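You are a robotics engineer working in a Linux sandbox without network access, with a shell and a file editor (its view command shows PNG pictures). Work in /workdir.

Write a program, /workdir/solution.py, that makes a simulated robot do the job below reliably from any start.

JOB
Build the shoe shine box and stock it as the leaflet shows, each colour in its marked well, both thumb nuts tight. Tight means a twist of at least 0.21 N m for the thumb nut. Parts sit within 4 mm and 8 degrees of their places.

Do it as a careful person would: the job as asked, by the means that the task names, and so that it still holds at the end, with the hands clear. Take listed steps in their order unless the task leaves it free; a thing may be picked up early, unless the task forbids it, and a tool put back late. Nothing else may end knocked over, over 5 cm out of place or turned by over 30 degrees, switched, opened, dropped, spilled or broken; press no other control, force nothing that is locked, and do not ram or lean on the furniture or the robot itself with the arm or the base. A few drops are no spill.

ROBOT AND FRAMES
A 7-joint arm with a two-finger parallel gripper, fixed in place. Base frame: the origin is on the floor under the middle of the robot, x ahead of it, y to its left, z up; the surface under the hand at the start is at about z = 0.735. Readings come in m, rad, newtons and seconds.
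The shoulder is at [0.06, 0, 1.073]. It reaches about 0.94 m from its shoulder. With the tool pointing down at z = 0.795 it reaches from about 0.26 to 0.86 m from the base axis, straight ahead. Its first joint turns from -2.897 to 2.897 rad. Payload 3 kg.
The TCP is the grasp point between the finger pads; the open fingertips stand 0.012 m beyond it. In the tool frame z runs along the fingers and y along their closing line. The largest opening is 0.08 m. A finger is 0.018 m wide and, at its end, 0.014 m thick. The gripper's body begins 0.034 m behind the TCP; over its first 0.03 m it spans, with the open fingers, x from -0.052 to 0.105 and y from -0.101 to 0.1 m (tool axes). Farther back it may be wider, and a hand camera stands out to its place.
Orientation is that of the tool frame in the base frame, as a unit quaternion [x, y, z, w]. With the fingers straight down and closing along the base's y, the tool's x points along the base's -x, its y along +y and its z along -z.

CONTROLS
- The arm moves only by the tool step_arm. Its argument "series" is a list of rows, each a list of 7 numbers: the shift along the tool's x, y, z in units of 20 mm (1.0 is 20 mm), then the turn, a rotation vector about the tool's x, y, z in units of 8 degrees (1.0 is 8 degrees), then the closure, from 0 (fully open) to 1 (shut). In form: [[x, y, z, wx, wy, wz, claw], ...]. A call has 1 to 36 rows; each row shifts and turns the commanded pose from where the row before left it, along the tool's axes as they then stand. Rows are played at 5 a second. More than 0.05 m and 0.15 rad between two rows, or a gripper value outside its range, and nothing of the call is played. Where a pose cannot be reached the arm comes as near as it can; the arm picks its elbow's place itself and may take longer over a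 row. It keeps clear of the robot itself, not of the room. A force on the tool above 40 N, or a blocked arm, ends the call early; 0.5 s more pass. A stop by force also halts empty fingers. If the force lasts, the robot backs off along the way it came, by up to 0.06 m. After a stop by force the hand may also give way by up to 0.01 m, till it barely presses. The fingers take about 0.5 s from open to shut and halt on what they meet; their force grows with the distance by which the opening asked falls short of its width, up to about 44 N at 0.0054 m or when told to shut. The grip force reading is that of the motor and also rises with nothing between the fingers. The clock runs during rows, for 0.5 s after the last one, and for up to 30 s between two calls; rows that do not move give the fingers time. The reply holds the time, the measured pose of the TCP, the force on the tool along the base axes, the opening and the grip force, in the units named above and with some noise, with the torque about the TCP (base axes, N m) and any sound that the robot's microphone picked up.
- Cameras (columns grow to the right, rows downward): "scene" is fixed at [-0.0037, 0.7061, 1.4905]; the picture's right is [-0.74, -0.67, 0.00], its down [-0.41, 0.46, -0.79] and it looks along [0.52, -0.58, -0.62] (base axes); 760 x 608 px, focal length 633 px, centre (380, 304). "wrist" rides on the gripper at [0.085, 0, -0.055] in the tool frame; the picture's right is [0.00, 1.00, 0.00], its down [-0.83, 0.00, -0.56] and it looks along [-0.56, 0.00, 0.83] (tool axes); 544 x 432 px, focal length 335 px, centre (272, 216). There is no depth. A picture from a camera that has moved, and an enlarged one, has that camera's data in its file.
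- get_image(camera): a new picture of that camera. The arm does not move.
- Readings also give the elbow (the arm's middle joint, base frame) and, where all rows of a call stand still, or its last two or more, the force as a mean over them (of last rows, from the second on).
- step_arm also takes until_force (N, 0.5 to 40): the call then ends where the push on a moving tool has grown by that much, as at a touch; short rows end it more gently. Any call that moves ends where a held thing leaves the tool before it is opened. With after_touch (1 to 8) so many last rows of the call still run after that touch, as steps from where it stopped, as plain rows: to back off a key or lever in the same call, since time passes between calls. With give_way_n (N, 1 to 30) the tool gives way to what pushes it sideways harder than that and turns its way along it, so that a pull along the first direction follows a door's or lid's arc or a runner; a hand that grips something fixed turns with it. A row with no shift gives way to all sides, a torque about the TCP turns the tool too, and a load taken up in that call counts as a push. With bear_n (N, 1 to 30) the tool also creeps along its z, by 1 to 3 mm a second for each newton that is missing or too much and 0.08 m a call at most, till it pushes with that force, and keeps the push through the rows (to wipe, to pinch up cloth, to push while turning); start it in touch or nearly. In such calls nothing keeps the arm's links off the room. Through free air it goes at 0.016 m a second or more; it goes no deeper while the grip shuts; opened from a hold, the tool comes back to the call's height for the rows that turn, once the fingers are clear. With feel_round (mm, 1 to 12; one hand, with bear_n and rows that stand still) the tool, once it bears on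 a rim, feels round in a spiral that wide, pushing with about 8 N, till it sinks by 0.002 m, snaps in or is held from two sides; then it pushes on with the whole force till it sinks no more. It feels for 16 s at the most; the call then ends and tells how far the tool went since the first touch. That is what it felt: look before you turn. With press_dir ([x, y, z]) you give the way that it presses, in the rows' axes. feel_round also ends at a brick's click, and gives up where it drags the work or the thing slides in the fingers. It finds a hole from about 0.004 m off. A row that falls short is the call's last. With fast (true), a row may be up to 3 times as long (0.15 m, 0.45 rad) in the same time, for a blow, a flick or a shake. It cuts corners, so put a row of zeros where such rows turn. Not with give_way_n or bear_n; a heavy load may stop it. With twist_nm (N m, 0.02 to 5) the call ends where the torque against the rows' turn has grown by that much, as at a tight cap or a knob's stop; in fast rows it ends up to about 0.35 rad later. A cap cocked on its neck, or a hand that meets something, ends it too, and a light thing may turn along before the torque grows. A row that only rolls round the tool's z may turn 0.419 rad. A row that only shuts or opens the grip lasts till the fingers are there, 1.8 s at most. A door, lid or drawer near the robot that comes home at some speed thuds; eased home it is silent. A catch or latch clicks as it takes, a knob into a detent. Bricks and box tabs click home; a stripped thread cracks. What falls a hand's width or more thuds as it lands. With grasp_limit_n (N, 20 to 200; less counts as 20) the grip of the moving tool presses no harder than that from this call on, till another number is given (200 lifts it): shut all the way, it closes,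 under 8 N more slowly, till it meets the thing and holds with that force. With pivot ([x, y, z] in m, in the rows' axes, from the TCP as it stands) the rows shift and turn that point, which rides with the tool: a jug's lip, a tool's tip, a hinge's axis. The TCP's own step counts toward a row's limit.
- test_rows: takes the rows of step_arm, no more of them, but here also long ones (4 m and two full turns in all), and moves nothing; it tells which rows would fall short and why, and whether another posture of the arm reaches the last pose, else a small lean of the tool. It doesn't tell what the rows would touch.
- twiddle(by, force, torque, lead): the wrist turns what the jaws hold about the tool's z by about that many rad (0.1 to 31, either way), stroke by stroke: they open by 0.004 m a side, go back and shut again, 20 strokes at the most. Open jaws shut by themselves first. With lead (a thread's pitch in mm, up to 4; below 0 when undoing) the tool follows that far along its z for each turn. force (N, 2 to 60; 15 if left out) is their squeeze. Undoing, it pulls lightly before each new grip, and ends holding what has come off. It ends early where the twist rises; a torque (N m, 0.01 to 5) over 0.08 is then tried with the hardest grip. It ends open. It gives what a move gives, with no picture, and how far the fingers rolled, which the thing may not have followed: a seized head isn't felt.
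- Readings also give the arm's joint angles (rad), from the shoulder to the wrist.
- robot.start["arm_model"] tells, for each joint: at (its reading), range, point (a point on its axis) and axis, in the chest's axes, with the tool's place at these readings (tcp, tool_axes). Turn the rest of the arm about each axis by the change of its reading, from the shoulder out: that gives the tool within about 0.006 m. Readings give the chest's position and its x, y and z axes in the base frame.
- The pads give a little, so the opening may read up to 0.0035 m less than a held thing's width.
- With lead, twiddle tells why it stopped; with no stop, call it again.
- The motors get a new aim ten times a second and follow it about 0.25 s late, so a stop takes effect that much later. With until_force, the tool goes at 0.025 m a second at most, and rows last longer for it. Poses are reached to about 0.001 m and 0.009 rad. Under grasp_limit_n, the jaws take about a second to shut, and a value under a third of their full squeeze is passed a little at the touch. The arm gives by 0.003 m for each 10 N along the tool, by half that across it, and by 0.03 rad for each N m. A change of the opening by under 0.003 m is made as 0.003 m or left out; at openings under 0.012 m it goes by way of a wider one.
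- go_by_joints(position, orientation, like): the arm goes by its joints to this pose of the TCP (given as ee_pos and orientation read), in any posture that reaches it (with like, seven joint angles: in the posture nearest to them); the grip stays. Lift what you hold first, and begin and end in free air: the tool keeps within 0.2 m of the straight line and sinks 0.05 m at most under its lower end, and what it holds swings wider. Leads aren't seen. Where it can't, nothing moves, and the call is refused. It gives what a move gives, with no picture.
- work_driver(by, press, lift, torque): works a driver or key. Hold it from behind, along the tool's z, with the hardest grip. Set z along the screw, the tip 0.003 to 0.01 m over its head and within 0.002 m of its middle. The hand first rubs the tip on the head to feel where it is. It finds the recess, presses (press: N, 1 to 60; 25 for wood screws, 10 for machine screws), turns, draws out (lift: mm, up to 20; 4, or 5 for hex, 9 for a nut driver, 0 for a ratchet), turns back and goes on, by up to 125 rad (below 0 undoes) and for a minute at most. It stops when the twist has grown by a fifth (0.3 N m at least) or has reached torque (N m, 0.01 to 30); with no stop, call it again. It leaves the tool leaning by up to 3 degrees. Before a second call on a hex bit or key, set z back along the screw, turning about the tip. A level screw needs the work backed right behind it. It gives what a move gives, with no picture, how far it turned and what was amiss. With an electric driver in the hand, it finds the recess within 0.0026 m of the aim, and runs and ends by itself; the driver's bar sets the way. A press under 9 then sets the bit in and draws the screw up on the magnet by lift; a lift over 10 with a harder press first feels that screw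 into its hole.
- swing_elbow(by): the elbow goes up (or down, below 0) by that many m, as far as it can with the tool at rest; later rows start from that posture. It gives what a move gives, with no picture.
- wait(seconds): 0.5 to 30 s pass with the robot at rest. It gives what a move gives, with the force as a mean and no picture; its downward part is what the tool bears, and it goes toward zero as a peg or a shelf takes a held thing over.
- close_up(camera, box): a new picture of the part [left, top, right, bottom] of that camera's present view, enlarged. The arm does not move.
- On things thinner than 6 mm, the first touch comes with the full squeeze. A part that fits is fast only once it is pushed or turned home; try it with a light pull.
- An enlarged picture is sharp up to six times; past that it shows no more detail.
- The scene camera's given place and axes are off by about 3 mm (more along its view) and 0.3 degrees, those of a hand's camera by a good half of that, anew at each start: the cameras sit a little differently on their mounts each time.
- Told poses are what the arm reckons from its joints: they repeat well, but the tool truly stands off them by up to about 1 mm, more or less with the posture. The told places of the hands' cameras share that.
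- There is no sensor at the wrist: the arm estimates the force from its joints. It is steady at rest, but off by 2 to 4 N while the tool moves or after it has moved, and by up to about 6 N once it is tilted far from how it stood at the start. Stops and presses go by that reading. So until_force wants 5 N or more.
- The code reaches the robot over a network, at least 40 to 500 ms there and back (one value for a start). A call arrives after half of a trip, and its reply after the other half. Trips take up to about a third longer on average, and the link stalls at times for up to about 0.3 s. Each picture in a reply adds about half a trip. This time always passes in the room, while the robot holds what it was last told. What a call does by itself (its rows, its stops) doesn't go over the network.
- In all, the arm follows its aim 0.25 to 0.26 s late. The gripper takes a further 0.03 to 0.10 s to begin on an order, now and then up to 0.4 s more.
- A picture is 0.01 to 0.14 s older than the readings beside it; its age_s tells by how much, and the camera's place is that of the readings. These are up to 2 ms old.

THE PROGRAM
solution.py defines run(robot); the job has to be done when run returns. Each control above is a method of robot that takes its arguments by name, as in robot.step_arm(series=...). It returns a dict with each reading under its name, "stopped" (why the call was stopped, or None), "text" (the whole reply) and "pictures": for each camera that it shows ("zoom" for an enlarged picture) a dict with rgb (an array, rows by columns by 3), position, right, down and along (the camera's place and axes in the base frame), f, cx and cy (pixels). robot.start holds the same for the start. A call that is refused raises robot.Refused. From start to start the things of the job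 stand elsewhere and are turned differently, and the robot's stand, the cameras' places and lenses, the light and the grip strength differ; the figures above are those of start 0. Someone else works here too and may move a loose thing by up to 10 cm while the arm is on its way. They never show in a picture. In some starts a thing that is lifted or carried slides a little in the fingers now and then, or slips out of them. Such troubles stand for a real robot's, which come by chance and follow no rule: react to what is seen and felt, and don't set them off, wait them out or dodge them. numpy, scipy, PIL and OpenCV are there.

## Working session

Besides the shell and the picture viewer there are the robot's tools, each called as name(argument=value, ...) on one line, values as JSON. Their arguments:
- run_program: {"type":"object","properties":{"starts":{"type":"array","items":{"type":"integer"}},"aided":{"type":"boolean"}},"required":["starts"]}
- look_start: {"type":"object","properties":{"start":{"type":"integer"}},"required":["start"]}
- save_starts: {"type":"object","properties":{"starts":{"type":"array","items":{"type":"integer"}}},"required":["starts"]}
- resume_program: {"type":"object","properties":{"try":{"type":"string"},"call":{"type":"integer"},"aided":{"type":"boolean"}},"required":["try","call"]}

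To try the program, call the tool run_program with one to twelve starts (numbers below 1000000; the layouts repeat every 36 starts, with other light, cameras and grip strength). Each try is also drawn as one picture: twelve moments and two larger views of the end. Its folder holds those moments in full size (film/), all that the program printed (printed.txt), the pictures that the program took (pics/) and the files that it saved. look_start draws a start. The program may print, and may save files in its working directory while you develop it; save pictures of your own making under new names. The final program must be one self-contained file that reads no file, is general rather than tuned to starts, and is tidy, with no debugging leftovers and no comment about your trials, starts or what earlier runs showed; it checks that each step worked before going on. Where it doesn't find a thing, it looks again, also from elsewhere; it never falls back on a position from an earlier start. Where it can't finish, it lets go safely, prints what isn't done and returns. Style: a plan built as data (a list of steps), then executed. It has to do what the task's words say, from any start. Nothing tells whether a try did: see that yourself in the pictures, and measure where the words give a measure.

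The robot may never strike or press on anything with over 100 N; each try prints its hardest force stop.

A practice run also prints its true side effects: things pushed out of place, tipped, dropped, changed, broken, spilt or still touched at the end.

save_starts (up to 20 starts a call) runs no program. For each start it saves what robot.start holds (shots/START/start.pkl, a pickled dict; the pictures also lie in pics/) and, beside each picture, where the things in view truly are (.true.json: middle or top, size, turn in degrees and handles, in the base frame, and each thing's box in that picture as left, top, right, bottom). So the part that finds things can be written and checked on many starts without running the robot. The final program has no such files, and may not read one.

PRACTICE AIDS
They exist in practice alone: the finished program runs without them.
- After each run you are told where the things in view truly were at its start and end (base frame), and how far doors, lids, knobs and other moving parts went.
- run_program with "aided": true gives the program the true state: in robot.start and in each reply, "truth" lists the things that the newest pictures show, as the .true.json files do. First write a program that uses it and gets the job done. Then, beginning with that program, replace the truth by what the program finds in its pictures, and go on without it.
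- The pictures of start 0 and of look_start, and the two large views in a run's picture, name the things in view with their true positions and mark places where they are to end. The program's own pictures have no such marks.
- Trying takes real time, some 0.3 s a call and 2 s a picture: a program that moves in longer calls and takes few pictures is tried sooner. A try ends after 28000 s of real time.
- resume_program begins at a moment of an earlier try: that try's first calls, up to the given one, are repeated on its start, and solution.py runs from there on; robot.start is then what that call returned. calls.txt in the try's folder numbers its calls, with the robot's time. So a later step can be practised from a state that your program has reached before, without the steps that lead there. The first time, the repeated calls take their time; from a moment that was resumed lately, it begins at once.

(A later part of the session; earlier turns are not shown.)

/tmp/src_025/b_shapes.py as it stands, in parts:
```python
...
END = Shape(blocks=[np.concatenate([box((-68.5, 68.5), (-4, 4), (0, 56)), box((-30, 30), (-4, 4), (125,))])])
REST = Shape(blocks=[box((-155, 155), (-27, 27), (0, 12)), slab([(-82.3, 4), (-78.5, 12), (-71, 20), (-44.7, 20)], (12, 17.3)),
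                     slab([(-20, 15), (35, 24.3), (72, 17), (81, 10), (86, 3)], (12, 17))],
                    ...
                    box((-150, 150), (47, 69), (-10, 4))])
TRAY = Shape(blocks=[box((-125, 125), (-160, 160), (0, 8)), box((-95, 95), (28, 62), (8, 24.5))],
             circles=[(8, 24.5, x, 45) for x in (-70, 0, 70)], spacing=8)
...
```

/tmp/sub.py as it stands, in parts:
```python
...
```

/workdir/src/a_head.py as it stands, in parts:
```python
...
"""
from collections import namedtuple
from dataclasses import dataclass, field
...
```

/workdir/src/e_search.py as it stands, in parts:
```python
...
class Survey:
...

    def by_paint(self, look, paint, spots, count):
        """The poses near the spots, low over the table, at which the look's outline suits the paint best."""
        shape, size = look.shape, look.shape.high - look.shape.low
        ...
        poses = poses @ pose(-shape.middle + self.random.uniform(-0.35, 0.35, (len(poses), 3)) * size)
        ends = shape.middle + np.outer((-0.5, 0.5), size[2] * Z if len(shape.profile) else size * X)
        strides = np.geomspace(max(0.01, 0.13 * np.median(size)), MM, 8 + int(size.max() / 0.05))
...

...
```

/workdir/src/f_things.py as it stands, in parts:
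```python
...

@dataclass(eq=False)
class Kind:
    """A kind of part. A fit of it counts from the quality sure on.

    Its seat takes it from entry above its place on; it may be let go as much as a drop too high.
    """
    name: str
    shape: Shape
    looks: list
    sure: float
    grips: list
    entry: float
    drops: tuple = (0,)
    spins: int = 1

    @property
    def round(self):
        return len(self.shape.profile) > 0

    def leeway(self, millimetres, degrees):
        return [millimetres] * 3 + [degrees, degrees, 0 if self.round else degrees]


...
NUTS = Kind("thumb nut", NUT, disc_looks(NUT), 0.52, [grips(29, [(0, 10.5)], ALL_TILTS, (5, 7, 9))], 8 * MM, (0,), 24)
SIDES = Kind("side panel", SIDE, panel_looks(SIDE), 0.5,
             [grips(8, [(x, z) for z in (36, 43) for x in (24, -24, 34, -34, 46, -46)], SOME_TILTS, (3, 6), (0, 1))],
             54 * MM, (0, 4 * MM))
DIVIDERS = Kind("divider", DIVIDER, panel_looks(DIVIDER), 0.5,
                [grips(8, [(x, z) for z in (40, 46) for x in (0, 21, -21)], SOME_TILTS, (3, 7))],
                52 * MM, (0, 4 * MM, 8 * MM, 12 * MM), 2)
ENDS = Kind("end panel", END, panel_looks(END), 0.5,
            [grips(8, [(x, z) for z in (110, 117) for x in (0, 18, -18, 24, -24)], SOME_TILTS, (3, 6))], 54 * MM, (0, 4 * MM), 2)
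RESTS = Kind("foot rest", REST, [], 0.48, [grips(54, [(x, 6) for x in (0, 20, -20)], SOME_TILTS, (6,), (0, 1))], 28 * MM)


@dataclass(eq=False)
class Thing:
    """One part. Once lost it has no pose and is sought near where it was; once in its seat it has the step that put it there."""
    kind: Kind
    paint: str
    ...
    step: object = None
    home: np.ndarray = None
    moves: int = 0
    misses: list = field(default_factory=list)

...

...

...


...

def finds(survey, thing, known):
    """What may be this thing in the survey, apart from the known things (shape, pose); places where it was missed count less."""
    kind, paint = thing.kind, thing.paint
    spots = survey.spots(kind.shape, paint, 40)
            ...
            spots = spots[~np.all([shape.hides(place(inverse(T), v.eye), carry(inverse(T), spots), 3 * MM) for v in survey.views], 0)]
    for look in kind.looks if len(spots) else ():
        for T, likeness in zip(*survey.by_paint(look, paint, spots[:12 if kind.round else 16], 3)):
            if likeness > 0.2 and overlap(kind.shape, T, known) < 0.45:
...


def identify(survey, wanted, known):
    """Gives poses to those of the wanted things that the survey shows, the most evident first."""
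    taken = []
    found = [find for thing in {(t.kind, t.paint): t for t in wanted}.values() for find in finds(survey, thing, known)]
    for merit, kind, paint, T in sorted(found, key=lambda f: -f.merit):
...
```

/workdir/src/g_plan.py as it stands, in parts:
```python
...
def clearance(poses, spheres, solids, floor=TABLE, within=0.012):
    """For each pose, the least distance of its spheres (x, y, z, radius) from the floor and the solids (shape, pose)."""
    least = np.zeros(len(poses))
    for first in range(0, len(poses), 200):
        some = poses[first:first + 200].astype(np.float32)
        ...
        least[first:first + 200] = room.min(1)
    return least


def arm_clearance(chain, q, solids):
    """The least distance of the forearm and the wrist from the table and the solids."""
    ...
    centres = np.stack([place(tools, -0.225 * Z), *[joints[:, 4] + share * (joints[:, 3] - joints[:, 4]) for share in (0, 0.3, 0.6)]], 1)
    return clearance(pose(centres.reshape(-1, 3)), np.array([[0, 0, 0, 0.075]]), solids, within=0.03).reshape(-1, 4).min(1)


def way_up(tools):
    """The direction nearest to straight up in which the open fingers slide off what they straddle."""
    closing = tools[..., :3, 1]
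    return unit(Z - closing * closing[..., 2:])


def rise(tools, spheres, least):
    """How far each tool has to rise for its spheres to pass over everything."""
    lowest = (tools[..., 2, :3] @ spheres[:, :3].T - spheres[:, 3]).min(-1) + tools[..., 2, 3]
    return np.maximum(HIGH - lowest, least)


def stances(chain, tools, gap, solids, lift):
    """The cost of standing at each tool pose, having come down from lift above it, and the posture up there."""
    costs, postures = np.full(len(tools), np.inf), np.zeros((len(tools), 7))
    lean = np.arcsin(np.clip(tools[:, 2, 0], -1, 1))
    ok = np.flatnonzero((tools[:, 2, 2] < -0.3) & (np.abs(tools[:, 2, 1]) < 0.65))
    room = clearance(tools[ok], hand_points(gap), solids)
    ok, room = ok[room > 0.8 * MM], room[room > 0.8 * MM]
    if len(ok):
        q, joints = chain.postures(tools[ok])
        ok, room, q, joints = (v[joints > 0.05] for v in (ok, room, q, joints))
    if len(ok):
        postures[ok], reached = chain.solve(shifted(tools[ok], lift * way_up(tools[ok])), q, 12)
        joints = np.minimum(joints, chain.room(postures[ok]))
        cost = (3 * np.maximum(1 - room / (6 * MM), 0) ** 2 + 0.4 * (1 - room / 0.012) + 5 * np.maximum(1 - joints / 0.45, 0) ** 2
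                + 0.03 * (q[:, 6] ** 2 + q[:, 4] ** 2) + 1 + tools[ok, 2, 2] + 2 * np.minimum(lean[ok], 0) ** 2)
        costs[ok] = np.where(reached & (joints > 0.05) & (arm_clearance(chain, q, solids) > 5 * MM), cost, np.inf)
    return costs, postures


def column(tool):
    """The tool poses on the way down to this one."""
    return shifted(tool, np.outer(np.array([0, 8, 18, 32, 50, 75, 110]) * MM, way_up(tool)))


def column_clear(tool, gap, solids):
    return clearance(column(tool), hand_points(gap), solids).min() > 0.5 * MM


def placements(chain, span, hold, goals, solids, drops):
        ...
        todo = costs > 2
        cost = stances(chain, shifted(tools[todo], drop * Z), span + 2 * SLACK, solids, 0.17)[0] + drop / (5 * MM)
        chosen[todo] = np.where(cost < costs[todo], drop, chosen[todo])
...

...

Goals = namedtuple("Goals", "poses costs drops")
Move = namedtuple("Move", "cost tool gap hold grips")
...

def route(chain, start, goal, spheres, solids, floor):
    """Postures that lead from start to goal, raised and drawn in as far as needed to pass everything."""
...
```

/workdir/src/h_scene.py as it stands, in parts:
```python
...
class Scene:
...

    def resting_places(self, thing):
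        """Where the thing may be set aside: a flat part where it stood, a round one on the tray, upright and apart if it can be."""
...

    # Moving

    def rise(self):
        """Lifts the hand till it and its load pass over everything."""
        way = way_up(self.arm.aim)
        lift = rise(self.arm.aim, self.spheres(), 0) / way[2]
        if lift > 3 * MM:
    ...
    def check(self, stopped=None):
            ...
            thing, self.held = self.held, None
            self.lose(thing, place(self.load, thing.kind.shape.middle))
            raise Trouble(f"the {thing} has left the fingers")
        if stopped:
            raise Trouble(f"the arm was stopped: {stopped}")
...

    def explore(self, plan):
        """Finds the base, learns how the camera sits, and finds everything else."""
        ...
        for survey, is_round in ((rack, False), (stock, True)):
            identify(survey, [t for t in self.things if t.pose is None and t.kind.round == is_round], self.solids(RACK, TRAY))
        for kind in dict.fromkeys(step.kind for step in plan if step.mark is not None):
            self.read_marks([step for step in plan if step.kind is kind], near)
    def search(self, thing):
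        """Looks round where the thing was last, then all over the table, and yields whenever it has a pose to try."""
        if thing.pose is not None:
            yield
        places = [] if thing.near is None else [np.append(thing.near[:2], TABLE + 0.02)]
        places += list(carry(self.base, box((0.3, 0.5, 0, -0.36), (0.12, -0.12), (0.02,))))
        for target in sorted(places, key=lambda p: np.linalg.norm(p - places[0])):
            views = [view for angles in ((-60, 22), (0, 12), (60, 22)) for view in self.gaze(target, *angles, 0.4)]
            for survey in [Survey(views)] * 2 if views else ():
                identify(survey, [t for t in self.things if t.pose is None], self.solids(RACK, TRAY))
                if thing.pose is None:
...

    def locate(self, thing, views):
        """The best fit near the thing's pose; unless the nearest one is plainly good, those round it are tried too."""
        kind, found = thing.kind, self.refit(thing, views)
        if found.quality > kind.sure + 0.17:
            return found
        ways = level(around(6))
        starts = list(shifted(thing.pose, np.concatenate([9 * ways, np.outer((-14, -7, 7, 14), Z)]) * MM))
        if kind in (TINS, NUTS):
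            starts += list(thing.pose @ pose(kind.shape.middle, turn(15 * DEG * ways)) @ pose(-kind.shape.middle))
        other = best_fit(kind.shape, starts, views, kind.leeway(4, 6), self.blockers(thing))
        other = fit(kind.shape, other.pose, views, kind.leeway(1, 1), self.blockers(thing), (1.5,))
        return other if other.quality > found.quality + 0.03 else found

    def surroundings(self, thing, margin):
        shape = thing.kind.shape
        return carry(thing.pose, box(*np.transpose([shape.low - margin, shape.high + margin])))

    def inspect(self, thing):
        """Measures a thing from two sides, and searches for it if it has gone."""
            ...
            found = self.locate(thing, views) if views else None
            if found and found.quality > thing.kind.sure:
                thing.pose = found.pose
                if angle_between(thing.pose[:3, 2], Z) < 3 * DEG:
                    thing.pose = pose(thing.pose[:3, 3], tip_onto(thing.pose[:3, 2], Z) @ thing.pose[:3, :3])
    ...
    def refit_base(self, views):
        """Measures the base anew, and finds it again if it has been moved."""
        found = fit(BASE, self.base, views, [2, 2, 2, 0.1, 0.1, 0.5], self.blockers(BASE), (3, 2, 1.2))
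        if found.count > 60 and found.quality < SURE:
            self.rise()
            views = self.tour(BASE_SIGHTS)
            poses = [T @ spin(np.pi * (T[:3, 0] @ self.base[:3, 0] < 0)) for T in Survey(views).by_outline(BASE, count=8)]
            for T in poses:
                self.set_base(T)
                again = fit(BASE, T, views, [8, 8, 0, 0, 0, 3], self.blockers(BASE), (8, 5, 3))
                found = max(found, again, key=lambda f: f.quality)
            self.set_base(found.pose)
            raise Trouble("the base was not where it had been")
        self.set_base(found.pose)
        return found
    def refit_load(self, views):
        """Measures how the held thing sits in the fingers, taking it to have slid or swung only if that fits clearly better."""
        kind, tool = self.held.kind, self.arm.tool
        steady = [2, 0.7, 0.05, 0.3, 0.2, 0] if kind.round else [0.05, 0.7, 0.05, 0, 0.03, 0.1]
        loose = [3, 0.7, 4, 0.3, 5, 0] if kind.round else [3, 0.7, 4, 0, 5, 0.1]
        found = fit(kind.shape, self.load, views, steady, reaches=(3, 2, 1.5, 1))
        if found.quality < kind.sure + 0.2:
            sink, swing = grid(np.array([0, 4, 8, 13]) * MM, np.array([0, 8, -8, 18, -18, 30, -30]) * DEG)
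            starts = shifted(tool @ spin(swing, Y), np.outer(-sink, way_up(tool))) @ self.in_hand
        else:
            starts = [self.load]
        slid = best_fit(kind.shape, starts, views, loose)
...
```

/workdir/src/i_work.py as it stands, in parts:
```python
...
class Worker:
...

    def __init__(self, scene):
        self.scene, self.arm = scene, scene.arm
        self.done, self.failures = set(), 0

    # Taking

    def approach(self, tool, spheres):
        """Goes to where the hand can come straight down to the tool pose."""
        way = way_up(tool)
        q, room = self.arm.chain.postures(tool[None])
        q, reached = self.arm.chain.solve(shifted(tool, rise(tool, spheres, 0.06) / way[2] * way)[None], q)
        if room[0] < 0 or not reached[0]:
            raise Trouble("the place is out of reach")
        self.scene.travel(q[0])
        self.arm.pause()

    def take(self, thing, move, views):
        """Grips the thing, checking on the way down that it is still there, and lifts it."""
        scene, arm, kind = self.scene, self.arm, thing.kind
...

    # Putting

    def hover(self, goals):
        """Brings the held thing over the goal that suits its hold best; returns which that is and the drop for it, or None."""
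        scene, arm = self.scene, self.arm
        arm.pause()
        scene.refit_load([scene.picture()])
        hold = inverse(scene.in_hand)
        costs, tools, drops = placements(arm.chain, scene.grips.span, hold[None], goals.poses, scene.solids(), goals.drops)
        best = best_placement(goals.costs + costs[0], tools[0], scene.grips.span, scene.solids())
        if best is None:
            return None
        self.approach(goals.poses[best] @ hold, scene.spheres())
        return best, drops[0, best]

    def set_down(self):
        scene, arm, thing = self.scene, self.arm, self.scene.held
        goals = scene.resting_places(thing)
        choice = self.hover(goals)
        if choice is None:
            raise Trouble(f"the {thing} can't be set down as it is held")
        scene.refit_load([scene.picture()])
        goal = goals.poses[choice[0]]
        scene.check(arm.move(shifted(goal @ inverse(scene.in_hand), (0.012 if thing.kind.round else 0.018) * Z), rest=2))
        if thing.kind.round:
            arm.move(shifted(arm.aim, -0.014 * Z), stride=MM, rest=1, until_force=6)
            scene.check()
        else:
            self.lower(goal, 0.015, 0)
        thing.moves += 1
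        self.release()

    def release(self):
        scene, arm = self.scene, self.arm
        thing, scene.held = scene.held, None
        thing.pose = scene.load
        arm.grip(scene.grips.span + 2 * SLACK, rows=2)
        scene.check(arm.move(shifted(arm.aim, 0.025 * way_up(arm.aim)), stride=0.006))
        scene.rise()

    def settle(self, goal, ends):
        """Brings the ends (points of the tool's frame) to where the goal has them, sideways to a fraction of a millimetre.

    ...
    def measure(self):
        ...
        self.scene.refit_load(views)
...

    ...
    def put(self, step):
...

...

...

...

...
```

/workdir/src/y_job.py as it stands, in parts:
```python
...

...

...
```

View /tmp/a.jpg

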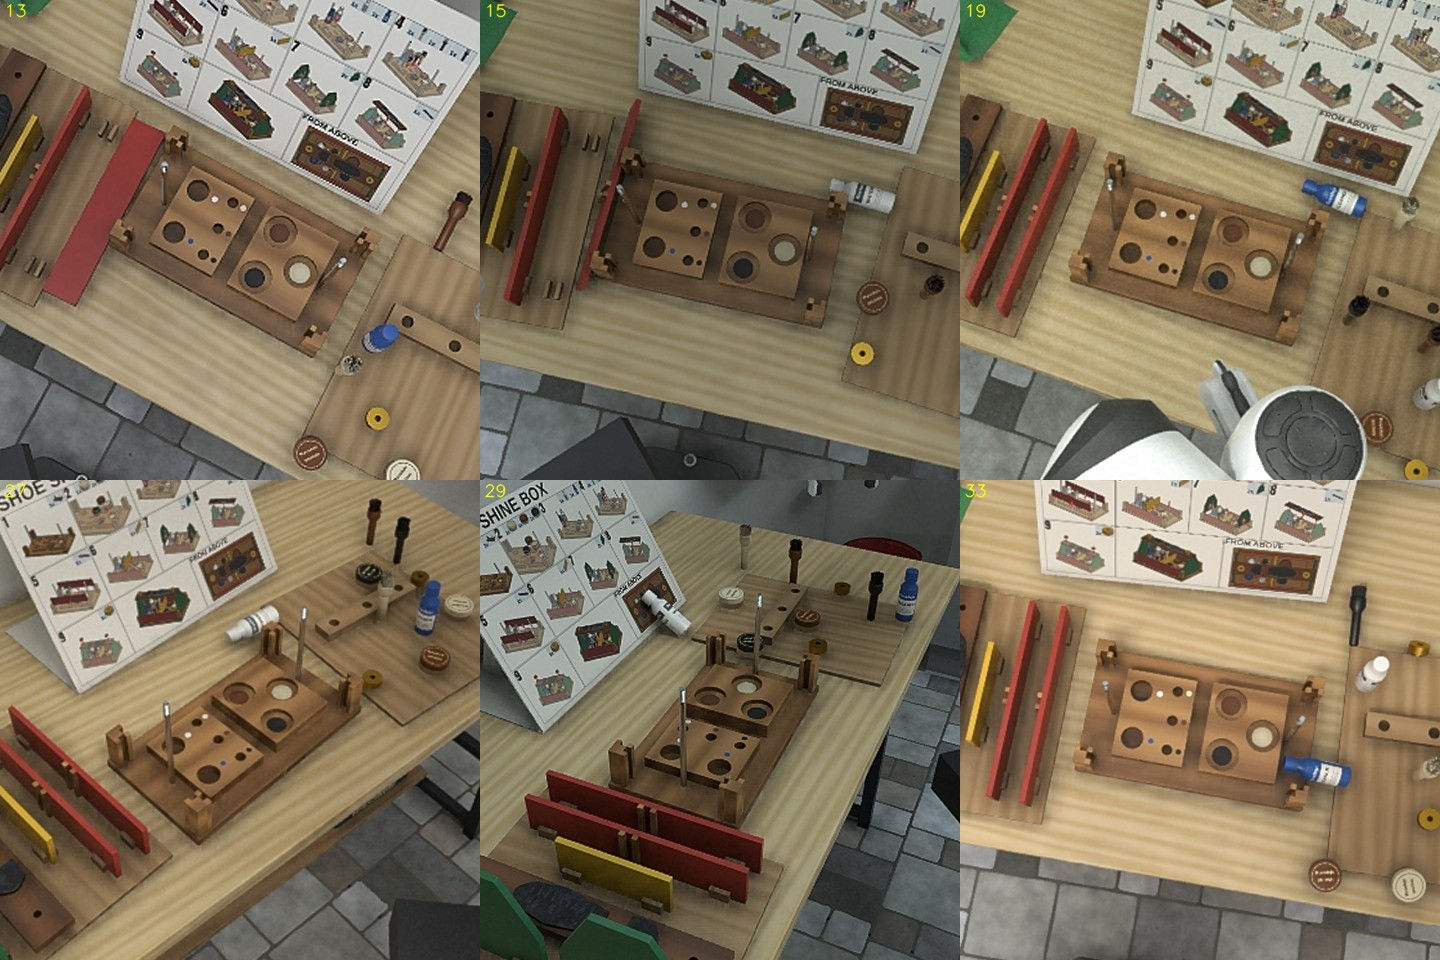

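```bash
cd /workdir; cp -r src /tmp/src_029; python - <<'E'
import sys; sys.path.insert(0,'/tmp')
from sub import *
# ---- shapes
cut('src/b_shapes.py','REST = Shape(','TRAY = Shape(','''SOLE_PLATES = [slab([(-82.3, 4), (-78.5, 12), (-71, 20), (-44.7, 20)], (12, 17.3)),
               slab([(-20, 15), (35, 24.3), (72, 17), (81, 10), (86, 3)], (12, 17))]
SOLE = Shape(blocks=[np.concatenate(SOLE_PLATES)])
REST = Shape(blocks=[box((-155, 155), (-27, 27), (0, 12)), *SOLE_PLATES], circles=[(4.85, 12, *stud) for stud in STUDS], spacing=3.5)

# The rack's frame is that of the foot rest in it. A slot is its panel, its middle and how far from that its two pairs of jaws stand.
SLOTS = [(SIDE, 0, -103, 110), (SIDE, 0, -148, 110), (DIVIDER, 0, -60, 50), (END, 79, 58, 45), (END, -79, 58, 45)]
RACK = Shape(blocks=[box((-160, 160), (-170, 80), (-18, -10))], spacing=8,
             plain=[jaw + (x, y, 0) for _, x, y, out in SLOTS for jaw in mirrored(box((out - 11.5, out + 11.5), (5, 10.5), (-10, 4)))])
''')
# ---- things
sub('src/f_things.py','''@dataclass(eq=False)
class Kind:''','''def edge_grips(width, spots, turned):
    """Grips across the edges of a panel that lies on either face, at spots (x, z); the fingertips end just short of the table."""
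    spot, tilt, face, flip = grid(range(len(spots)), np.array([0, 15, -15, 25, -25, 33, -33, 40, -40]) * DEG, (1, -1), (0, 1))
    x, z = np.array(spots)[spot].T
    frames = flat(x * MM, 0, 0 * x, z * MM) @ spin(face * np.pi / 2, X) @ spin(turned * DEG + flip * np.pi)
    heights = (12 * np.cos(tilt) + 9 * np.abs(np.sin(tilt)) - 2.6) * MM
    return Grips(width * MM, width * MM, frames @ pose(np.outer(heights, Z), tool_axes(0 * tilt, tilt)), 3 + (x / 70) ** 2)


@dataclass(eq=False)
class Kind:''')
cut('src/f_things.py','''    """A kind of part.''','''    @property
    def round''','''    """A kind of part. A fit of it counts from the quality sure on.

    Its seat takes it from entry above its place on; it may be let go as much as a drop too high.
    The spare grips serve only to lay it better.
    """
    name: str
    shape: Shape
    looks: list
    sure: float
    grips: list
    entry: float
    drops: tuple = (0,)
    spins: int = 1
    spare_grips: tuple = ()

    @property
    def panel(self):
        return self.shape in (SIDE, DIVIDER, END)

''')
cut('src/f_things.py','SIDES = Kind(','''

@dataclass(eq=False)
class Thing''','''SIDES = Kind("side panel", SIDE, panel_looks(SIDE), 0.5,
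             [grips(8, [(x, z) for z in (36, 43) for x in (24, -24, 34, -34, 46, -46)], SOME_TILTS, (3, 6), (0, 1))],
             54 * MM, (0, 4 * MM), 1,
             (edge_grips(52, [(x, 26) for x in (0, 35, -35, 70, -70, 100, -100)], 0),
              grips(8, [(x, 36) for x in (75, -75, 118, -118)], ALL_TILTS[:11], (4,), (0, 1), cost=-1)))
DIVIDERS = Kind("divider", DIVIDER, panel_looks(DIVIDER), 0.5,
                [grips(8, [(x, z) for z in (40, 46) for x in (0, 21, -21)], SOME_TILTS, (3, 7))],
                52 * MM, (0, 4 * MM, 8 * MM, 12 * MM), 2,
                (edge_grips(52, [(x, 26) for x in (0, 25, -25, 50, -50)], 0), grips(8, [(50, 36), (-50, 36)], ALL_TILTS[:11], (4,), cost=1)))
ENDS = Kind("end panel", END, panel_looks(END), 0.5,
            [grips(8, [(x, z) for z in (110, 117) for x in (0, 18, -18, 24, -24)], SOME_TILTS, (3, 6))], 54 * MM, (0, 4 * MM), 2,
            (edge_grips(69, [(0, 124)], 90),))
RESTS = Kind("foot rest", REST, [Look(SOLE, tipped([0], 72), (0.5, 0.3, 1))], 0.48,
             [grips(54, [(x, 6) for x in (0, 20, -20, 45, -45)], SOME_TILTS, (6, 8), (0, 1))], 28 * MM)
''')
sub('src/y_job.py','RESTS: ["wooden"]','RESTS: ["black"]')
E
grep -n "thing.home\|\.home" src/*.py
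```

```text
src/h_scene.py:58:        if not thing.kind.round and thing.home is not None:
src/h_scene.py:59:            return Goals(thing.home[None], 0, (0,))
src/i_work.py:53:        thing.home, thing.near, self.failures = thing.pose, None, 0
```

```bash
cd /workdir; python - <<'E'
import sys; sys.path.insert(0,'/tmp')
from sub import *
# ---- things
sub('src/f_things.py','''    def leeway(self, millimetres, degrees):''','''    @property
    def twins(self):
        """The turns that leave it as it was."""
        spins = spin(around(self.spins))
        return np.concatenate([spins, spins @ pose(self.shape.high * Z) @ spin(np.pi, Y)]) if self.shape in (SIDE, DIVIDER) else spins

    def leeway(self, millimetres, degrees):''')
sub('src/f_things.py','''    home: np.ndarray = None
    moves: int = 0
''','''    guesses: list = field(default_factory=list)
''')
cut('src/f_things.py','def finds(survey','''    kind, paint = thing.kind''','''def in_rack(shape, rack):
    """The poses in which the rack holds a part of this shape."""
    spots = [(x * MM, y * MM, -10 * MM) for panel, x, y, _ in SLOTS if panel is shape] + [(0, 0, 0)] * (shape is REST)
    return (rack @ pose(np.reshape(spots, (-1, 1, 3))) @ spin(around(2))).reshape(-1, 4, 4)


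def on_end_in_rack(shape, rack):
    """The poses in which a pair of the rack's jaws holds a long panel on one of its ends."""
    spots = [(x + side * out, y, -10) for _, x, y, out in SLOTS for side in (1, -1) if shape in (SIDE, DIVIDER)]
    stands = rack @ pose(np.reshape(spots, (-1, 1, 1, 3)) * MM + shape.high[0] * Z) @ spin(around(2))[:, None]
    return (stands @ spin(np.array([90, -90]) * DEG, Y) @ pose(-shape.middle * Z)).reshape(-1, 4, 4)


def finds(survey, thing, known, rack):
    """What may be this thing in the survey, apart from the known things (shape, pose); places where it was missed count less."""
''')
sub('src/f_things.py','''    for look in kind.looks if len(spots) else ():
        for T, likeness in zip(*survey.by_paint(look, paint, spots[:12 if kind.round else 16], 3)):''','''    hints = () if rack is None else in_rack(kind.shape, rack)
    for look in kind.looks if len(spots) else ():
        for T, likeness in zip(*survey.by_paint(look, paint, spots[:12 if kind.round else 16], 3 + (kind is SIDES), hints)):''')
sub('src/f_things.py','def identify(survey, wanted, known):','def identify(survey, wanted, known, rack):')
sub('src/f_things.py','in finds(survey, thing, known)]','in finds(survey, thing, known, rack)]')
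sub('src/e_search.py','''spots, count):
        """The poses near the spots, low over the table, at which''','''spots, count, hints=()):
        """The poses near the spots or the hints (poses), low over the table, at which''')
sub('src/e_search.py','''        ends = shape.middle + np.outer(''','''        poses = np.array([*poses, *hints])
        ends = shape.middle + np.outer(''')

# ---- planning
cut('src/g_plan.py','def way_up(tools):','def stances(','''def way_up(tools):
    """The direction in which the open fingers leave what they straddle: upwards, and backwards too if they lean far."""
    closing, along = tools[..., :3, 1], tools[..., :3, 2]
    return unit(Z - closing * closing[..., 2:] - 0.6 * along * (along[..., 2:] > -0.68))


def rise(tools, spheres, least):
    """How far each tool has to rise for its spheres to pass over everything."""
    lowest = (tools[..., 2, :3] @ spheres[:, :3].T - spheres[:, 3]).min(-1) + tools[..., 2, 3]
    return np.maximum(HIGH - lowest, least)


''')
cut('src/g_plan.py','def stances(','def column(tool)','''def stances(chain, tools, gap, solids, lift):
    """The cost of standing at each tool pose, having come down from lift above it."""
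    shape, tools = tools.shape[:-2], tools.reshape(-1, 4, 4)
    costs = np.full(len(tools), np.inf)
    ok = np.flatnonzero((tools[:, 2, 2] < -0.3) & (np.abs(tools[:, 2, 1]) < 0.65))
    room = clearance(tools[ok], hand_points(gap), solids)
    ok, room = ok[room > 0.8 * MM], room[room > 0.8 * MM]
    if len(ok):
        q, joints = chain.postures(tools[ok])
        ok, room, q, joints = (v[joints > 0.05] for v in (ok, room, q, joints))
    if len(ok):
        above, reached = chain.solve(shifted(tools[ok], lift * way_up(tools[ok])), q, 12)
        joints, camera_low = np.minimum(joints, chain.room(above)), np.minimum(np.arcsin(tools[ok, 2, 0]), 0)
        cost = (3 * np.maximum(1 - room / (6 * MM), 0) ** 2 + 0.4 * (1 - room / 0.012) + 5 * np.maximum(1 - joints / 0.45, 0) ** 2
                + 0.03 * (q[:, 6] ** 2 + q[:, 4] ** 2) + 1 + tools[ok, 2, 2] + 2 * camera_low ** 2)
        costs[ok] = np.where(reached & (joints > 0.05) & (arm_clearance(chain, q, solids) > 5 * MM), cost, np.inf)
    return costs.reshape(shape)


def pickings(chain, tools, gap, solids):
    """The same for taking a thing, which the camera has to see from above."""
    costs, sighted = np.full(tools.shape[:-2], np.inf), tools[..., 2, 0] > -0.45
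    costs[sighted] = stances(chain, tools[sighted], gap, solids, 0.19)
    return costs


''')
sub('src/g_plan.py','''    """The tool poses on the way down to this one."""
    return shifted(tool, np.outer(np.array([0, 8, 18, 32, 50, 75, 110]) * MM, way_up(tool)))''','''    """The tool poses on the ways to and from this one, with open fingers and with a load."""
    return shifted(tool, np.concatenate([np.outer(np.array([0, 8, 18, 32, 50, 75, 110]) * MM, way) for way in (way_up(tool), Z)]))''')
sub('src/g_plan.py','solids, 0.17)[0] + drop','solids, 0.17) + drop')
cut('src/g_plan.py','Goals = namedtuple(','def route(','''# Goals are poses for a part, with their costs, the drops from which it may be let go and the grips that may bring it there.
Goals = namedtuple("Goals", "poses costs drops grips")
Move = namedtuple("Move", "cost tool end gap hold grips")


def usable_grips(kind, goals, low=-1, high=20):
    """Of the holds with costs from low to high, those that clear the part itself and point down at some goal."""
    for width, span, holds, costs in goals.grips:
        usable = (costs > low) & (costs <= high) & ((goals.poses @ holds[:, None])[..., 2, 2].min(1) < -0.3)
        usable[usable] = clearance(holds[usable], hand_points(span + 2 * SLACK), [(kind.shape, pose())], -1) > 1.5 * MM
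        if usable.any():
            yield Grips(width, span, holds[usable], costs[usable])


def best_move(chain, thing, grips, goals, solids, bound):
    """The cheapest move below the bound, by one of these grips, that takes the thing to one of the goals; or None."""
    _, span, holds, hold_costs = grips
    tools, gaps = thing.pose @ thing.kind.twins @ holds[:, None], np.minimum(span + 2 * np.array([7 * MM, SLACK]), OPEN)
    options = np.array([pickings(chain, tools, gap, solids) + extra for gap, extra in zip(gaps, (0, 1.5))])
    live = np.flatnonzero(options.min((0, 2)) + hold_costs < bound)
    if len(live) == 0:
        return None
    costs, ends, _ = placements(chain, span, holds[live], goals.poses, solids, goals.drops)
    costs += goals.costs
    totals = options[:, live] + (costs.min(1) + hold_costs[live])[:, None]
    for index in np.argsort(totals, axis=None)[:40]:
        narrow, row, turned = np.unravel_index(index, totals.shape)
        tool = tools[live[row], turned]
        if totals.flat[index] >= bound:
            break
        end = best_placement(costs[row], ends[row], span, solids) if column_clear(tool, gaps[narrow], solids) else None
        if end is not None:
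            return Move(totals.flat[index], tool, ends[row, end], gaps[narrow], holds[live[row]], grips)
    return None


def plan_pick(chain, thing, goals, solids):
    """The best way to take the thing so that it can be put at one of the goals, or None. Cheap holds are weighed first."""
    best, limits = None, (-1, 1.3, 2.5, 4, 5.5, 20)
    for low, high in zip(limits, limits[1:]):
        for grips in usable_grips(thing.kind, goals, low, high):
            best = best_move(chain, thing, grips, goals, solids, best.cost if best else 99) or best
        if best and best.cost < high + 1.2:
            break
    return best


def onward(chain, kind, poses, goals, solids):
    """For each pose of a part, the cost of one move from there to one of the goals."""
    costs = np.full(len(poses), np.inf)
    for _, span, holds, hold_costs in usable_grips(kind, goals):
        putting = (placements(chain, span, holds, goals.poses, solids, goals.drops)[0] + goals.costs).min(1) + hold_costs
        live = np.isfinite(putting)
        taking = pickings(chain, poses[:, None, None] @ kind.twins[:, None] @ holds[live], span + 3 * SLACK, solids)
        costs = np.minimum(costs, (taking + putting[live]).min((1, 2), initial=np.inf))
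    return costs


def plan_push(chain, thing, goals, solids):
    """Where the shut fingers start, and their shift, to slide the thing to where it can be taken to a goal; or None."""
    kind, hand, lengths = thing.kind, hand_points(0), np.arange(0.012, 0.14, 0.012)
    ways = level(heading(thing.pose[:3, 2 if kind.round else 0]) + around(4))
    ends = shifted(thing.pose, ways[:, None] * lengths[:, None])
    room = clearance(shifted(ends, 3 * MM * Z), part_points(kind.shape), solids)
    costs, free = np.full(room.shape, np.inf), np.minimum.accumulate(room, 1) > 0
    costs[free] = onward(chain, kind, ends[free], goals, solids)
    costs[:, 1:] = np.minimum(costs[:, :-1], costs[:, 1:] + 8) / 2 + costs[:, 1:] / 2
    for index in np.argsort(costs + 20 * lengths, axis=None)[:np.isfinite(costs).sum()]:
        way, length = ways[index // len(lengths)], lengths[index % len(lengths)]
        yaw, lean, height = grid(heading(way) + around(4), np.array([0, -15, 15]) * DEG, np.array([16, 20, 24, 29]) * MM)
        lowest = carry(thing.pose, kind.shape.corners)[:, 2].min()
        tools = pose(thing.centre * (1, 1, 0) + np.outer(lowest + height, Z), tool_axes(yaw, lean))
        tracks = shifted(tools[:, None], np.outer(np.arange(-0.2, 0, 2 * MM), way))
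        starts = tracks[np.arange(len(tools)), (clearance(tracks, hand, [thing.solid], 0) < 5 * MM).argmax(1)]
        shift = (length + 4 * MM) * way
        efforts = stances(chain, shifted(starts[:, None], np.outer(np.linspace(0, 1, 8), shift)), 0, solids, 0.19).max(1) + 200 * height
        efforts[clearance(shifted(starts, 6 * MM * way), hand[hand[:, 3] == 0], [thing.solid], 0) > 0.5 * MM] = np.inf
        for best in np.argsort(efforts)[:np.isfinite(efforts).sum()]:
            if column_clear(starts[best], 0, [*solids, thing.solid]):
                return starts[best], shift
    return None


''')
sub('src/g_plan.py','''    least = np.zeros(len(poses))
    for first''','''    form, poses = poses.shape[:-2], poses.reshape(-1, 4, 4)
    least = np.zeros(len(poses))
    for first''')
sub('src/g_plan.py','''    return least


def arm_''','''    return least.reshape(form)


def arm_''')
sub('src/g_plan.py','clearance(pose(centres.reshape(-1, 3)), np.array([[0, 0, 0, 0.075]]), solids, within=0.03).reshape(-1, 4).min(1)','clearance(pose(centres), np.array([[0, 0, 0, 0.075]]), solids, within=0.03).min(1)')
sub('src/g_plan.py','''    shape, tools = tools.shape[:-2], tools.reshape(-1, 4, 4)''','''    form, tools = tools.shape[:-2], tools.reshape(-1, 4, 4)''')
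sub('src/g_plan.py','return costs.reshape(shape)','return costs.reshape(form)')

# ---- scene
cut('src/h_scene.py','    def resting_places(','    # Moving','''    def on_tray(self, thing):
        """Poses on the emptiest spots of the tray, upright or lying, with their costs."""
        shape, shoulder = thing.kind.shape, self.arm.chain.shoulder
        spots = carry(self.fixtures[TRAY], box(np.linspace(-90, 90, 7), (-125, -100, -75, -50, -25, 105, 125), (8,)) * MM)
        room = clearance(pose(spots), np.array([[0, 0, 0.03, 0]]), self.solids(thing, TRAY), 0, 0.12)
        costs = 25 * (0.12 - room) + 6 * np.abs(np.linalg.norm((spots - shoulder)[:, :2], axis=1) - 0.55)
        costs += 2.0 * (np.linalg.norm(spots - thing.centre, axis=1) < 0.05) + 3 * (not thing.kind.round)
        yaws = spin(heading(self.fixtures[TRAY][:3, 0]) + around(8))
        attitudes = [(pose(), 0), *[(T @ spin(np.pi / 2, Y), 4) for T in yaws]] if thing.kind.round else [(T, 0) for T in yaws]
        for spot in leaders(spots[:, None], -costs, 0.07, 3):
            for T, cost in attitudes:
                yield shifted(T, spots[spot] - place(T, shape.middle) * (1, 1, 0) - carry(T, shape.corners)[:, 2].min() * Z), costs[spot] + cost

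    def resting_places(self, thing):
        """The free poses, on the tray or in the rack, in which the thing may be set aside, and their costs."""
        shape = thing.kind.shape
        places = list(self.on_tray(thing)) if TRAY in self.fixtures else []
        if RACK in self.fixtures:
            places += [(T, 0) for T in in_rack(shape, self.fixtures[RACK])] + [(T, 4) for T in on_end_in_rack(shape, self.fixtures[RACK])]
        others = self.solids(thing, RACK)
        free = [(T, cost) for T, cost in places if clearance(shifted(T, 4 * MM * Z), part_points(shape), others, 0) > 3 * MM]
        if not free:
            raise Trouble(f"there is no room to set the {thing} aside")
        return (np.array(part) for part in zip(*free))

    def resting_goals(self, thing, then=None):
        """The resting places as goals; if other goals are to follow, those from which one move leads there, or None."""
        kind, (poses, costs) = thing.kind, self.resting_places(thing)
        if then:
            costs = costs + onward(self.arm.chain, kind, poses, then, self.solids(thing))
        useful, spins = np.isfinite(costs), spin(around(8 if kind.round else 1))
        if not useful.any():
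            return None
        costs = np.repeat(costs[useful] - costs.min(), len(spins))
        return Goals((poses[useful, None] @ spins).reshape(-1, 4, 4), costs, (0,), [*kind.grips, *kind.spare_grips])

    def stages(self, thing, goals):
        """The goals, then the resting places that are one, two and three moves short of them."""
        for _ in range(4):
            yield goals
            goals = self.resting_goals(thing, goals)
            if goals is None:
                return

''')
sub('src/h_scene.py','way = way_up(self.arm.aim)\n','way = Z if self.held else way_up(self.arm.aim)\n')
sub('src/h_scene.py','''self.solids(RACK, TRAY))
        for kind in''','''self.solids(RACK, TRAY))
        for kind in''') 
sub('src/h_scene.py','''            identify(survey, [t for t in self.things if t.pose is None and t.kind.round == is_round], self.solids(RACK, TRAY))''','''            self.identify(survey, [t for t in self.things if t.kind.round == is_round])''')
sub('src/h_scene.py','''    def explore(self, plan):''','''    def identify(self, survey, things):
        identify(survey, [t for t in things if t.pose is None], self.solids(RACK, TRAY), self.fixtures.get(RACK))

    def explore(self, plan):''')
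sub('src/h_scene.py','''                identify(survey, [t for t in self.things if t.pose is None], self.solids(RACK, TRAY))''','''                self.identify(survey, self.things)''')
sub('src/h_scene.py','''        if thing.pose is not None:
            yield
        places''','''        if thing.pose is not None:
            yield
        while thing.guesses:
            thing.pose = thing.guesses.pop()
            yield
        places''')
sub('src/h_scene.py','''            self.lose(thing, place(self.load, thing.kind.shape.middle))
''','''            self.lose(thing, place(self.load, thing.kind.shape.middle))
            thing.guesses = [T for T in thing.guesses if np.linalg.norm((place(T, thing.kind.shape.middle) - thing.near)[:2]) < 0.03]
''')
cut('src/h_scene.py','    def locate(self','    def surroundings','''    def locate(self, thing, views):
        """The best fit near the thing's pose; unless the nearest one is plainly good, those round it are tried too."""
        kind, found, T = thing.kind, self.refit(thing, views), thing.pose
        if found.quality > kind.sure + 0.17 and not kind.panel:
            return found
        ways = level(around(6))
        starts = list(shifted(T, np.concatenate([9 * ways, np.outer((-14, -7, 7, 14), Z)]) * MM))
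        if kind in (TINS, NUTS):
            starts += list(T @ pose(kind.shape.middle, turn(15 * DEG * ways)) @ pose(-kind.shape.middle))
        if kind.panel:
            foot = pose(np.append(thing.centre[:2], carry(T, kind.shape.corners)[:, 2].min()))
            starts += list(foot @ spin(np.array([3, -3, 6, -6, 9, -9]) * DEG, np.cross(Z, T[:3, 1])) @ inverse(foot) @ T)
            starts += list((found.pose @ pose(np.outer(np.arange(-48, 50, 8), X)[:, None] * MM) @ spin(around(2))).reshape(-1, 4, 4))
        other = best_fit(kind.shape, starts, views, kind.leeway(4, 6), self.blockers(thing))
        other = fit(kind.shape, other.pose, views, kind.leeway(1, 1), self.blockers(thing), (1.5,))
        return other if other.quality > found.quality + (0.01 if kind.panel else 0.03) else found

''')
sub('src/h_scene.py','''            if found and found.quality > thing.kind.sure:
                thing.pose = found.pose
''','''            others = [t.solid for t in self.standing(thing)]
            if found and found.quality > thing.kind.sure and overlap(thing.kind.shape, found.pose, others) < 0.2:
                thing.pose, thing.guesses = found.pose, []
''')
cut('src/h_scene.py','''        found = fit(BASE, self.base, views, [2, 2, 2''','''            self.rise()''','''        found = fit(BASE, self.base, views, [2, 2, 2, 0.1, 0.1, 0.5], self.blockers(BASE), (3, 2, 1.2))
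        if found.count <= 60:
            return False
        farther = fit(BASE, self.base, views, [5, 5, 1, 0.1, 0.1, 2], self.blockers(BASE), (8, 5, 3, 2, 1.2))
        found = farther if farther.quality > found.quality + 0.03 else found
        if found.quality < SURE:
''')
sub('src/h_scene.py','"""Measures the base anew, and finds it again if it has been moved."""','"""Measures the base anew, and finds it again if it has been moved; returns whether enough of it showed."""')
sub('src/h_scene.py','''        self.set_base(found.pose)
        return found
''','''        self.set_base(found.pose)
        return True
''')
cut('src/h_scene.py','''        kind, tool = self.held.kind, self.arm.tool''','''            starts = shifted(tool @''','''        kind, tool = self.held.kind, self.arm.tool
        order = np.roll(range(3), 1 - np.abs(self.in_hand[1, :3]).argmax()).argsort()
        steady, loose = ([[2, 0.7, 0.05], [0.3, 0.2, 0]], [[3, 0.7, 4], [0.3, 5, 0]]) if kind.round else (
            [[0.05, 0.7, 0.05], [0, 0.03, 0.1]], [[3, 0.7, 4], [0, 5, 0.1]])
        steady, loose = (np.array(leeway)[:, order].ravel() for leeway in (steady, loose))
        found = fit(kind.shape, self.load, views, steady, reaches=(3, 2, 1.5, 1))
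        if found.quality < kind.sure + 0.2:
            sink, swing = grid(np.array([0, 4, 8, 13]) * MM, np.array([0, 8, -8, 18, -18, 30, -30]) * DEG)
''')

# ---- worker
cut('src/i_work.py','    def __init__(self, scene):','    def take(self','''    def __init__(self, scene):
        self.scene, self.arm = scene, scene.arm
        self.done, self.jams, self.troubled = set(), 0, False

    # Taking

    def approach(self, tool, spheres):
        """Goes to where the hand can come down to the tool pose in a straight line."""
        way = Z if self.scene.held else way_up(tool)
        q, room = self.arm.chain.postures(tool[None])
        q, reached = self.arm.chain.solve(shifted(tool, rise(tool, spheres, 0.15 + 0.09 * tool[2, 2]) / way[2] * way)[None], q)
        if room[0] < 0 or not reached[0]:
            raise Trouble("the place is out of reach")
        self.scene.travel(q[0])
        self.arm.pause()

''')
sub('src/i_work.py','"""Grips the thing, checking on the way down that it is still there, and lifts it."""','"""Grips the thing, checking on the way down that it is still there, and lifts it a little."""')
cut('src/i_work.py','        thing.home, thing.near, self.failures','    # Putting','''        thing.guesses, thing.near, thing.step, self.jams = [thing.pose], None, None, 0
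        scene.check(arm.move(shifted(arm.aim, 0.03 * Z), stride=0.005, until_force=20))
        arm.pause()

    def push(self, thing):
        """Slides a thing that the fingers can't straddle to where they can."""
        scene, arm = self.scene, self.arm
        push = plan_push(arm.chain, thing, scene.resting_goals(thing), scene.solids(thing))
        if push is None:
            raise Trouble(f"there is no way to take the {thing}")
        tool, shift = push
        arm.grip(0)
        self.approach(tool, hand_points(0))
        if scene.refit(thing, [scene.picture(scene.surroundings(thing, 0.012))], 2, 1.5).quality < thing.kind.sure - 0.08:
            raise Trouble(f"the {thing} is not where it was")
        scene.check(arm.move(shifted(tool, 0.035 * Z), rest=2))
        scene.check(arm.move(tool, stride=0.004, rest=1, until_force=9))
        arm.move(shifted(tool, shift), stride=0.003, until_force=10)
        thing.pose = shifted(thing.pose, (arm.tool[:3, 3] - tool[:3, 3] - 4 * MM * unit(shift)) * (1, 1, 0))
        scene.check(arm.move(shifted(arm.aim, 0.02 * Z - 2 * MM * unit(shift)), stride=0.005))
        scene.rise()
        arm.grip(0.06)

    def hindering(self, thing, goals):
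        """The loose things, or else the things of the stock, without which the thing could be moved."""
        scene = self.scene
        stock = [t for t in scene.standing(thing) if t.step and t.step.mark is not None]
        for others in (scene.loose(thing), scene.loose(thing) + stock):
            for stage in (goals, scene.resting_goals(thing)):
                move = plan_pick(self.arm.chain, thing, stage, scene.solids(thing, *others))
                if move:
                    way = np.concatenate([column(move.tool), column(move.end)])
                    return [t for t in others if clearance(way, hand_points(move.gap), [t.solid], 0).min() < 2 * MM]
        return []

    def advance(self, thing, views, stages, waiting=()):
        """Takes the thing for the first of the stages (goals) that is within one move, and returns that.

        If none is, it moves a thing that hinders, or pushes the thing itself.
        """
        scene, first = self.scene, next(stages)
        on_top = scene.lying_on(*thing.solid, thing)
        for goals in () if on_top else itertools.chain([first], stages):
            move = plan_pick(self.arm.chain, thing, goals, scene.solids(thing))
            if move:
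                self.take(thing, move, views)
                return goals
        others = [t for t in on_top or self.hindering(thing, first) if t not in waiting]
        if others:
            self.set_aside(others[0], (thing, *waiting))
        else:
            self.push(thing)
        return None

    def set_aside(self, thing, waiting=()):
        """Moves the thing to a free place, or else does something towards that."""
        views = self.scene.inspect(thing)
        if self.advance(thing, views, iter([self.scene.resting_goals(thing)]), waiting):
            self.set_down()

    def fetch(self, thing, step):
        """Takes the thing for its seat, unless it has dropped into that. What lies on the base is cleared away first."""
        scene = self.scene
        for _ in range(10):
            litter = [t for t in scene.loose(thing) if (np.abs(place(inverse(scene.base), t.centre)) < (0.16, 0.09, 1)).all()]
            litter += scene.lying_on(thing.kind.shape, step.seat(scene), thing)
            if litter:
                self.set_aside(litter[0])
                continue
            views, goals = scene.inspect(thing), step.goals(scene)
            if np.linalg.norm(thing.pose[:3, 3] - step.seat(scene)[:3, 3]) < 0.01 and self.sits(thing, step, views):
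                return
            stage = self.advance(thing, views, scene.stages(thing, goals))
            if stage is goals:
                return
            if stage:
                self.set_down(stage)
        raise Trouble(f"there is no way to take the {thing}")

''')
cut('src/i_work.py','    def hover(self','    def release(self','''    def hover(self, goals):
        """Brings the held thing over the goal that suits its hold best, choosing anew if it moves in the fingers.

        Returns which goal that is and the drop for it, or None.
        """
        scene, arm = self.scene, self.arm
        scene.refit_load([scene.picture()])
        for _ in range(3):
            hold = inverse(scene.in_hand)
            costs, tools, drops = placements(arm.chain, scene.grips.span, hold[None], goals.poses, scene.solids(), goals.drops)
            best = best_placement(goals.costs + costs[0], tools[0], scene.grips.span, scene.solids())
            if best is None:
                return None
            scene.held.guesses.append(goals.poses[best])
            scene.rise()
            self.approach(goals.poses[best] @ hold, scene.spheres())
            scene.refit_load([scene.picture()])
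            distance, angle = gap_between(hold, inverse(scene.in_hand))
            if distance < 4 * MM and angle < 3 * DEG:
                break
        return best, drops[0, best]

    def set_down(self, goals=None):
        """Sets the held thing down at one of the goals, or else in any resting place."""
        scene, arm, thing = self.scene, self.arm, self.scene.held
        choice = goals and self.hover(goals)
        if not choice:
            goals = scene.resting_goals(thing)
            choice = self.hover(goals)
        if not choice:
            raise Trouble(f"the {thing} can't be set down as it is held")
        goal = goals.poses[choice[0]]
        scene.check(arm.move(shifted(goal @ inverse(scene.in_hand), (0.012 if thing.kind.round else 0.018) * Z), rest=2))
        if thing.kind.round:
            arm.move(shifted(arm.aim, -0.014 * Z), stride=MM, rest=1, until_force=6)
            scene.check()
        else:
            self.lower(goal, 0.015, 0)
        self.release()

''')
sub('src/i_work.py','''        thing.pose = scene.load
        arm.grip(scene.grips.span + 2 * SLACK, rows=2)
        scene.check(arm.move(shifted(arm.aim, 0.025 * way_up(arm.aim)), stride=0.006))
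''','''        thing.pose, thing.guesses = scene.load, []
        arm.grip(scene.grips.span + 2 * SLACK, rows=2)
        scene.check(arm.move(shifted(arm.aim, (0.115 + 0.09 * arm.aim[2, 2]) * way_up(arm.aim)), stride=0.006))
''')
sub('src/i_work.py','return self.scene.refit_base(views).count > 60','return self.scene.refit_base(views)')
cut('src/i_work.py','''        if not self.measure():''','''        scene.check(arm.move(over(kind.entry + 0.012)''','''        if not self.measure():
            above, middle = arm.aim, pose(place(scene.load, kind.shape.middle))
            scene.check(arm.move(middle @ spin(np.copysign(1.2, arm.q[6])) @ inverse(middle) @ above, rest=2))
            self.measure()
            scene.check(arm.move(above))
''')
cut('src/i_work.py','''        if scene.held.kind.round:
            down_to''','''            stopped = down_to(drop + 5''','''        kind = scene.held.kind
        if kind.round:
            down_to(entry - 5 * MM, MM, 7)
        for radius in np.array([3, 4, 4] if kind.panel else [1.4, 2, 2.6]) * MM:
            if self.height(seat) > entry - 3.5 * MM:
                self.stir(np.clip(self.height(seat) - entry, 0, 3 * MM) + (7 if kind.panel else 4) * MM, radius)
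''')
sub('src/i_work.py','''            self.stir(2 * MM, 1.4 * MM)
        self.failures += 1''','''            self.stir(2 * MM, radius if kind.panel else 1.4 * MM)
        self.jams += 1''')
sub('src/i_work.py','self.failures > 1','self.jams > 1')
cut('src/i_work.py','''            self.fetch(min(things''','''        self.put(step)''','''            self.fetch(min(things, key=lambda t: -1 if t.pose is None and t.near is not None else
                           np.inf if t.pose is None else np.linalg.norm(t.centre - seat)), step)
        thing = scene.held
        if thing is None:
            return
''')
sub('src/i_work.py','''scene.solids(nut), 0.06)[0]
        costs += stances(arm.chain, tools @ spin(1.3), arm.gap, scene.solids(nut), 0.06)[0]''','''scene.solids(nut), 0.06)
        costs += stances(arm.chain, tools @ spin(1.3), arm.gap, scene.solids(nut), 0.06)''')
sub('src/i_work.py','''                self.done.remove(its_step)
                if self.sits(thing, its_step, scene.inspect(thing)):
                    self.done.add(its_step)
''','''                self.sits(thing, its_step, scene.inspect(thing))
''')
sub('src/i_work.py','''        if self.scene.held is None:
            self.arm.grip(0.06)
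''','''        if self.scene.held is None:
            self.arm.grip(0.06)
        self.arm.pause()
''')
cut('src/i_work.py','    def attempt(self',None,'''    def undone(self, plan):
        """A step that has put a thing in its seat counts only while that thing is there."""
        seated = [thing.step for thing in self.scene.things]
        return [step for step in plan if step not in (seated if step.action is Worker.fit_in else self.done)]

    def attempt(self, step):
        try:
            if self.troubled:
                self.back_off()
            step.action(self, step)
            self.done.add(step)
            self.troubled = False
        except Trouble as trouble:
            print(f"{step.name}: {trouble}")
            self.troubled = True

    def carry_out(self, plan):
        """Always goes on with the first step that isn't done."""
        tries = Counter()
        while (left := self.undone(plan)) and tries[left[0]] < ATTEMPTS:
            tries[left[0]] += 1
            self.attempt(left[0])
        if left:
            self.let_go()
            print("Not done: " + "; ".join(step.name for step in left))
        else:
            print("The box is built and stocked, and both nuts are tight.")
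''')
sub('src/a_head.py','from collections import namedtuple','import itertools\nfrom collections import Counter, namedtuple')
sub('src/y_job.py','0, self.kind.drops)','0, self.kind.drops, self.kind.grips)')
E
python --version
```

```text
Python 3.13.15
```

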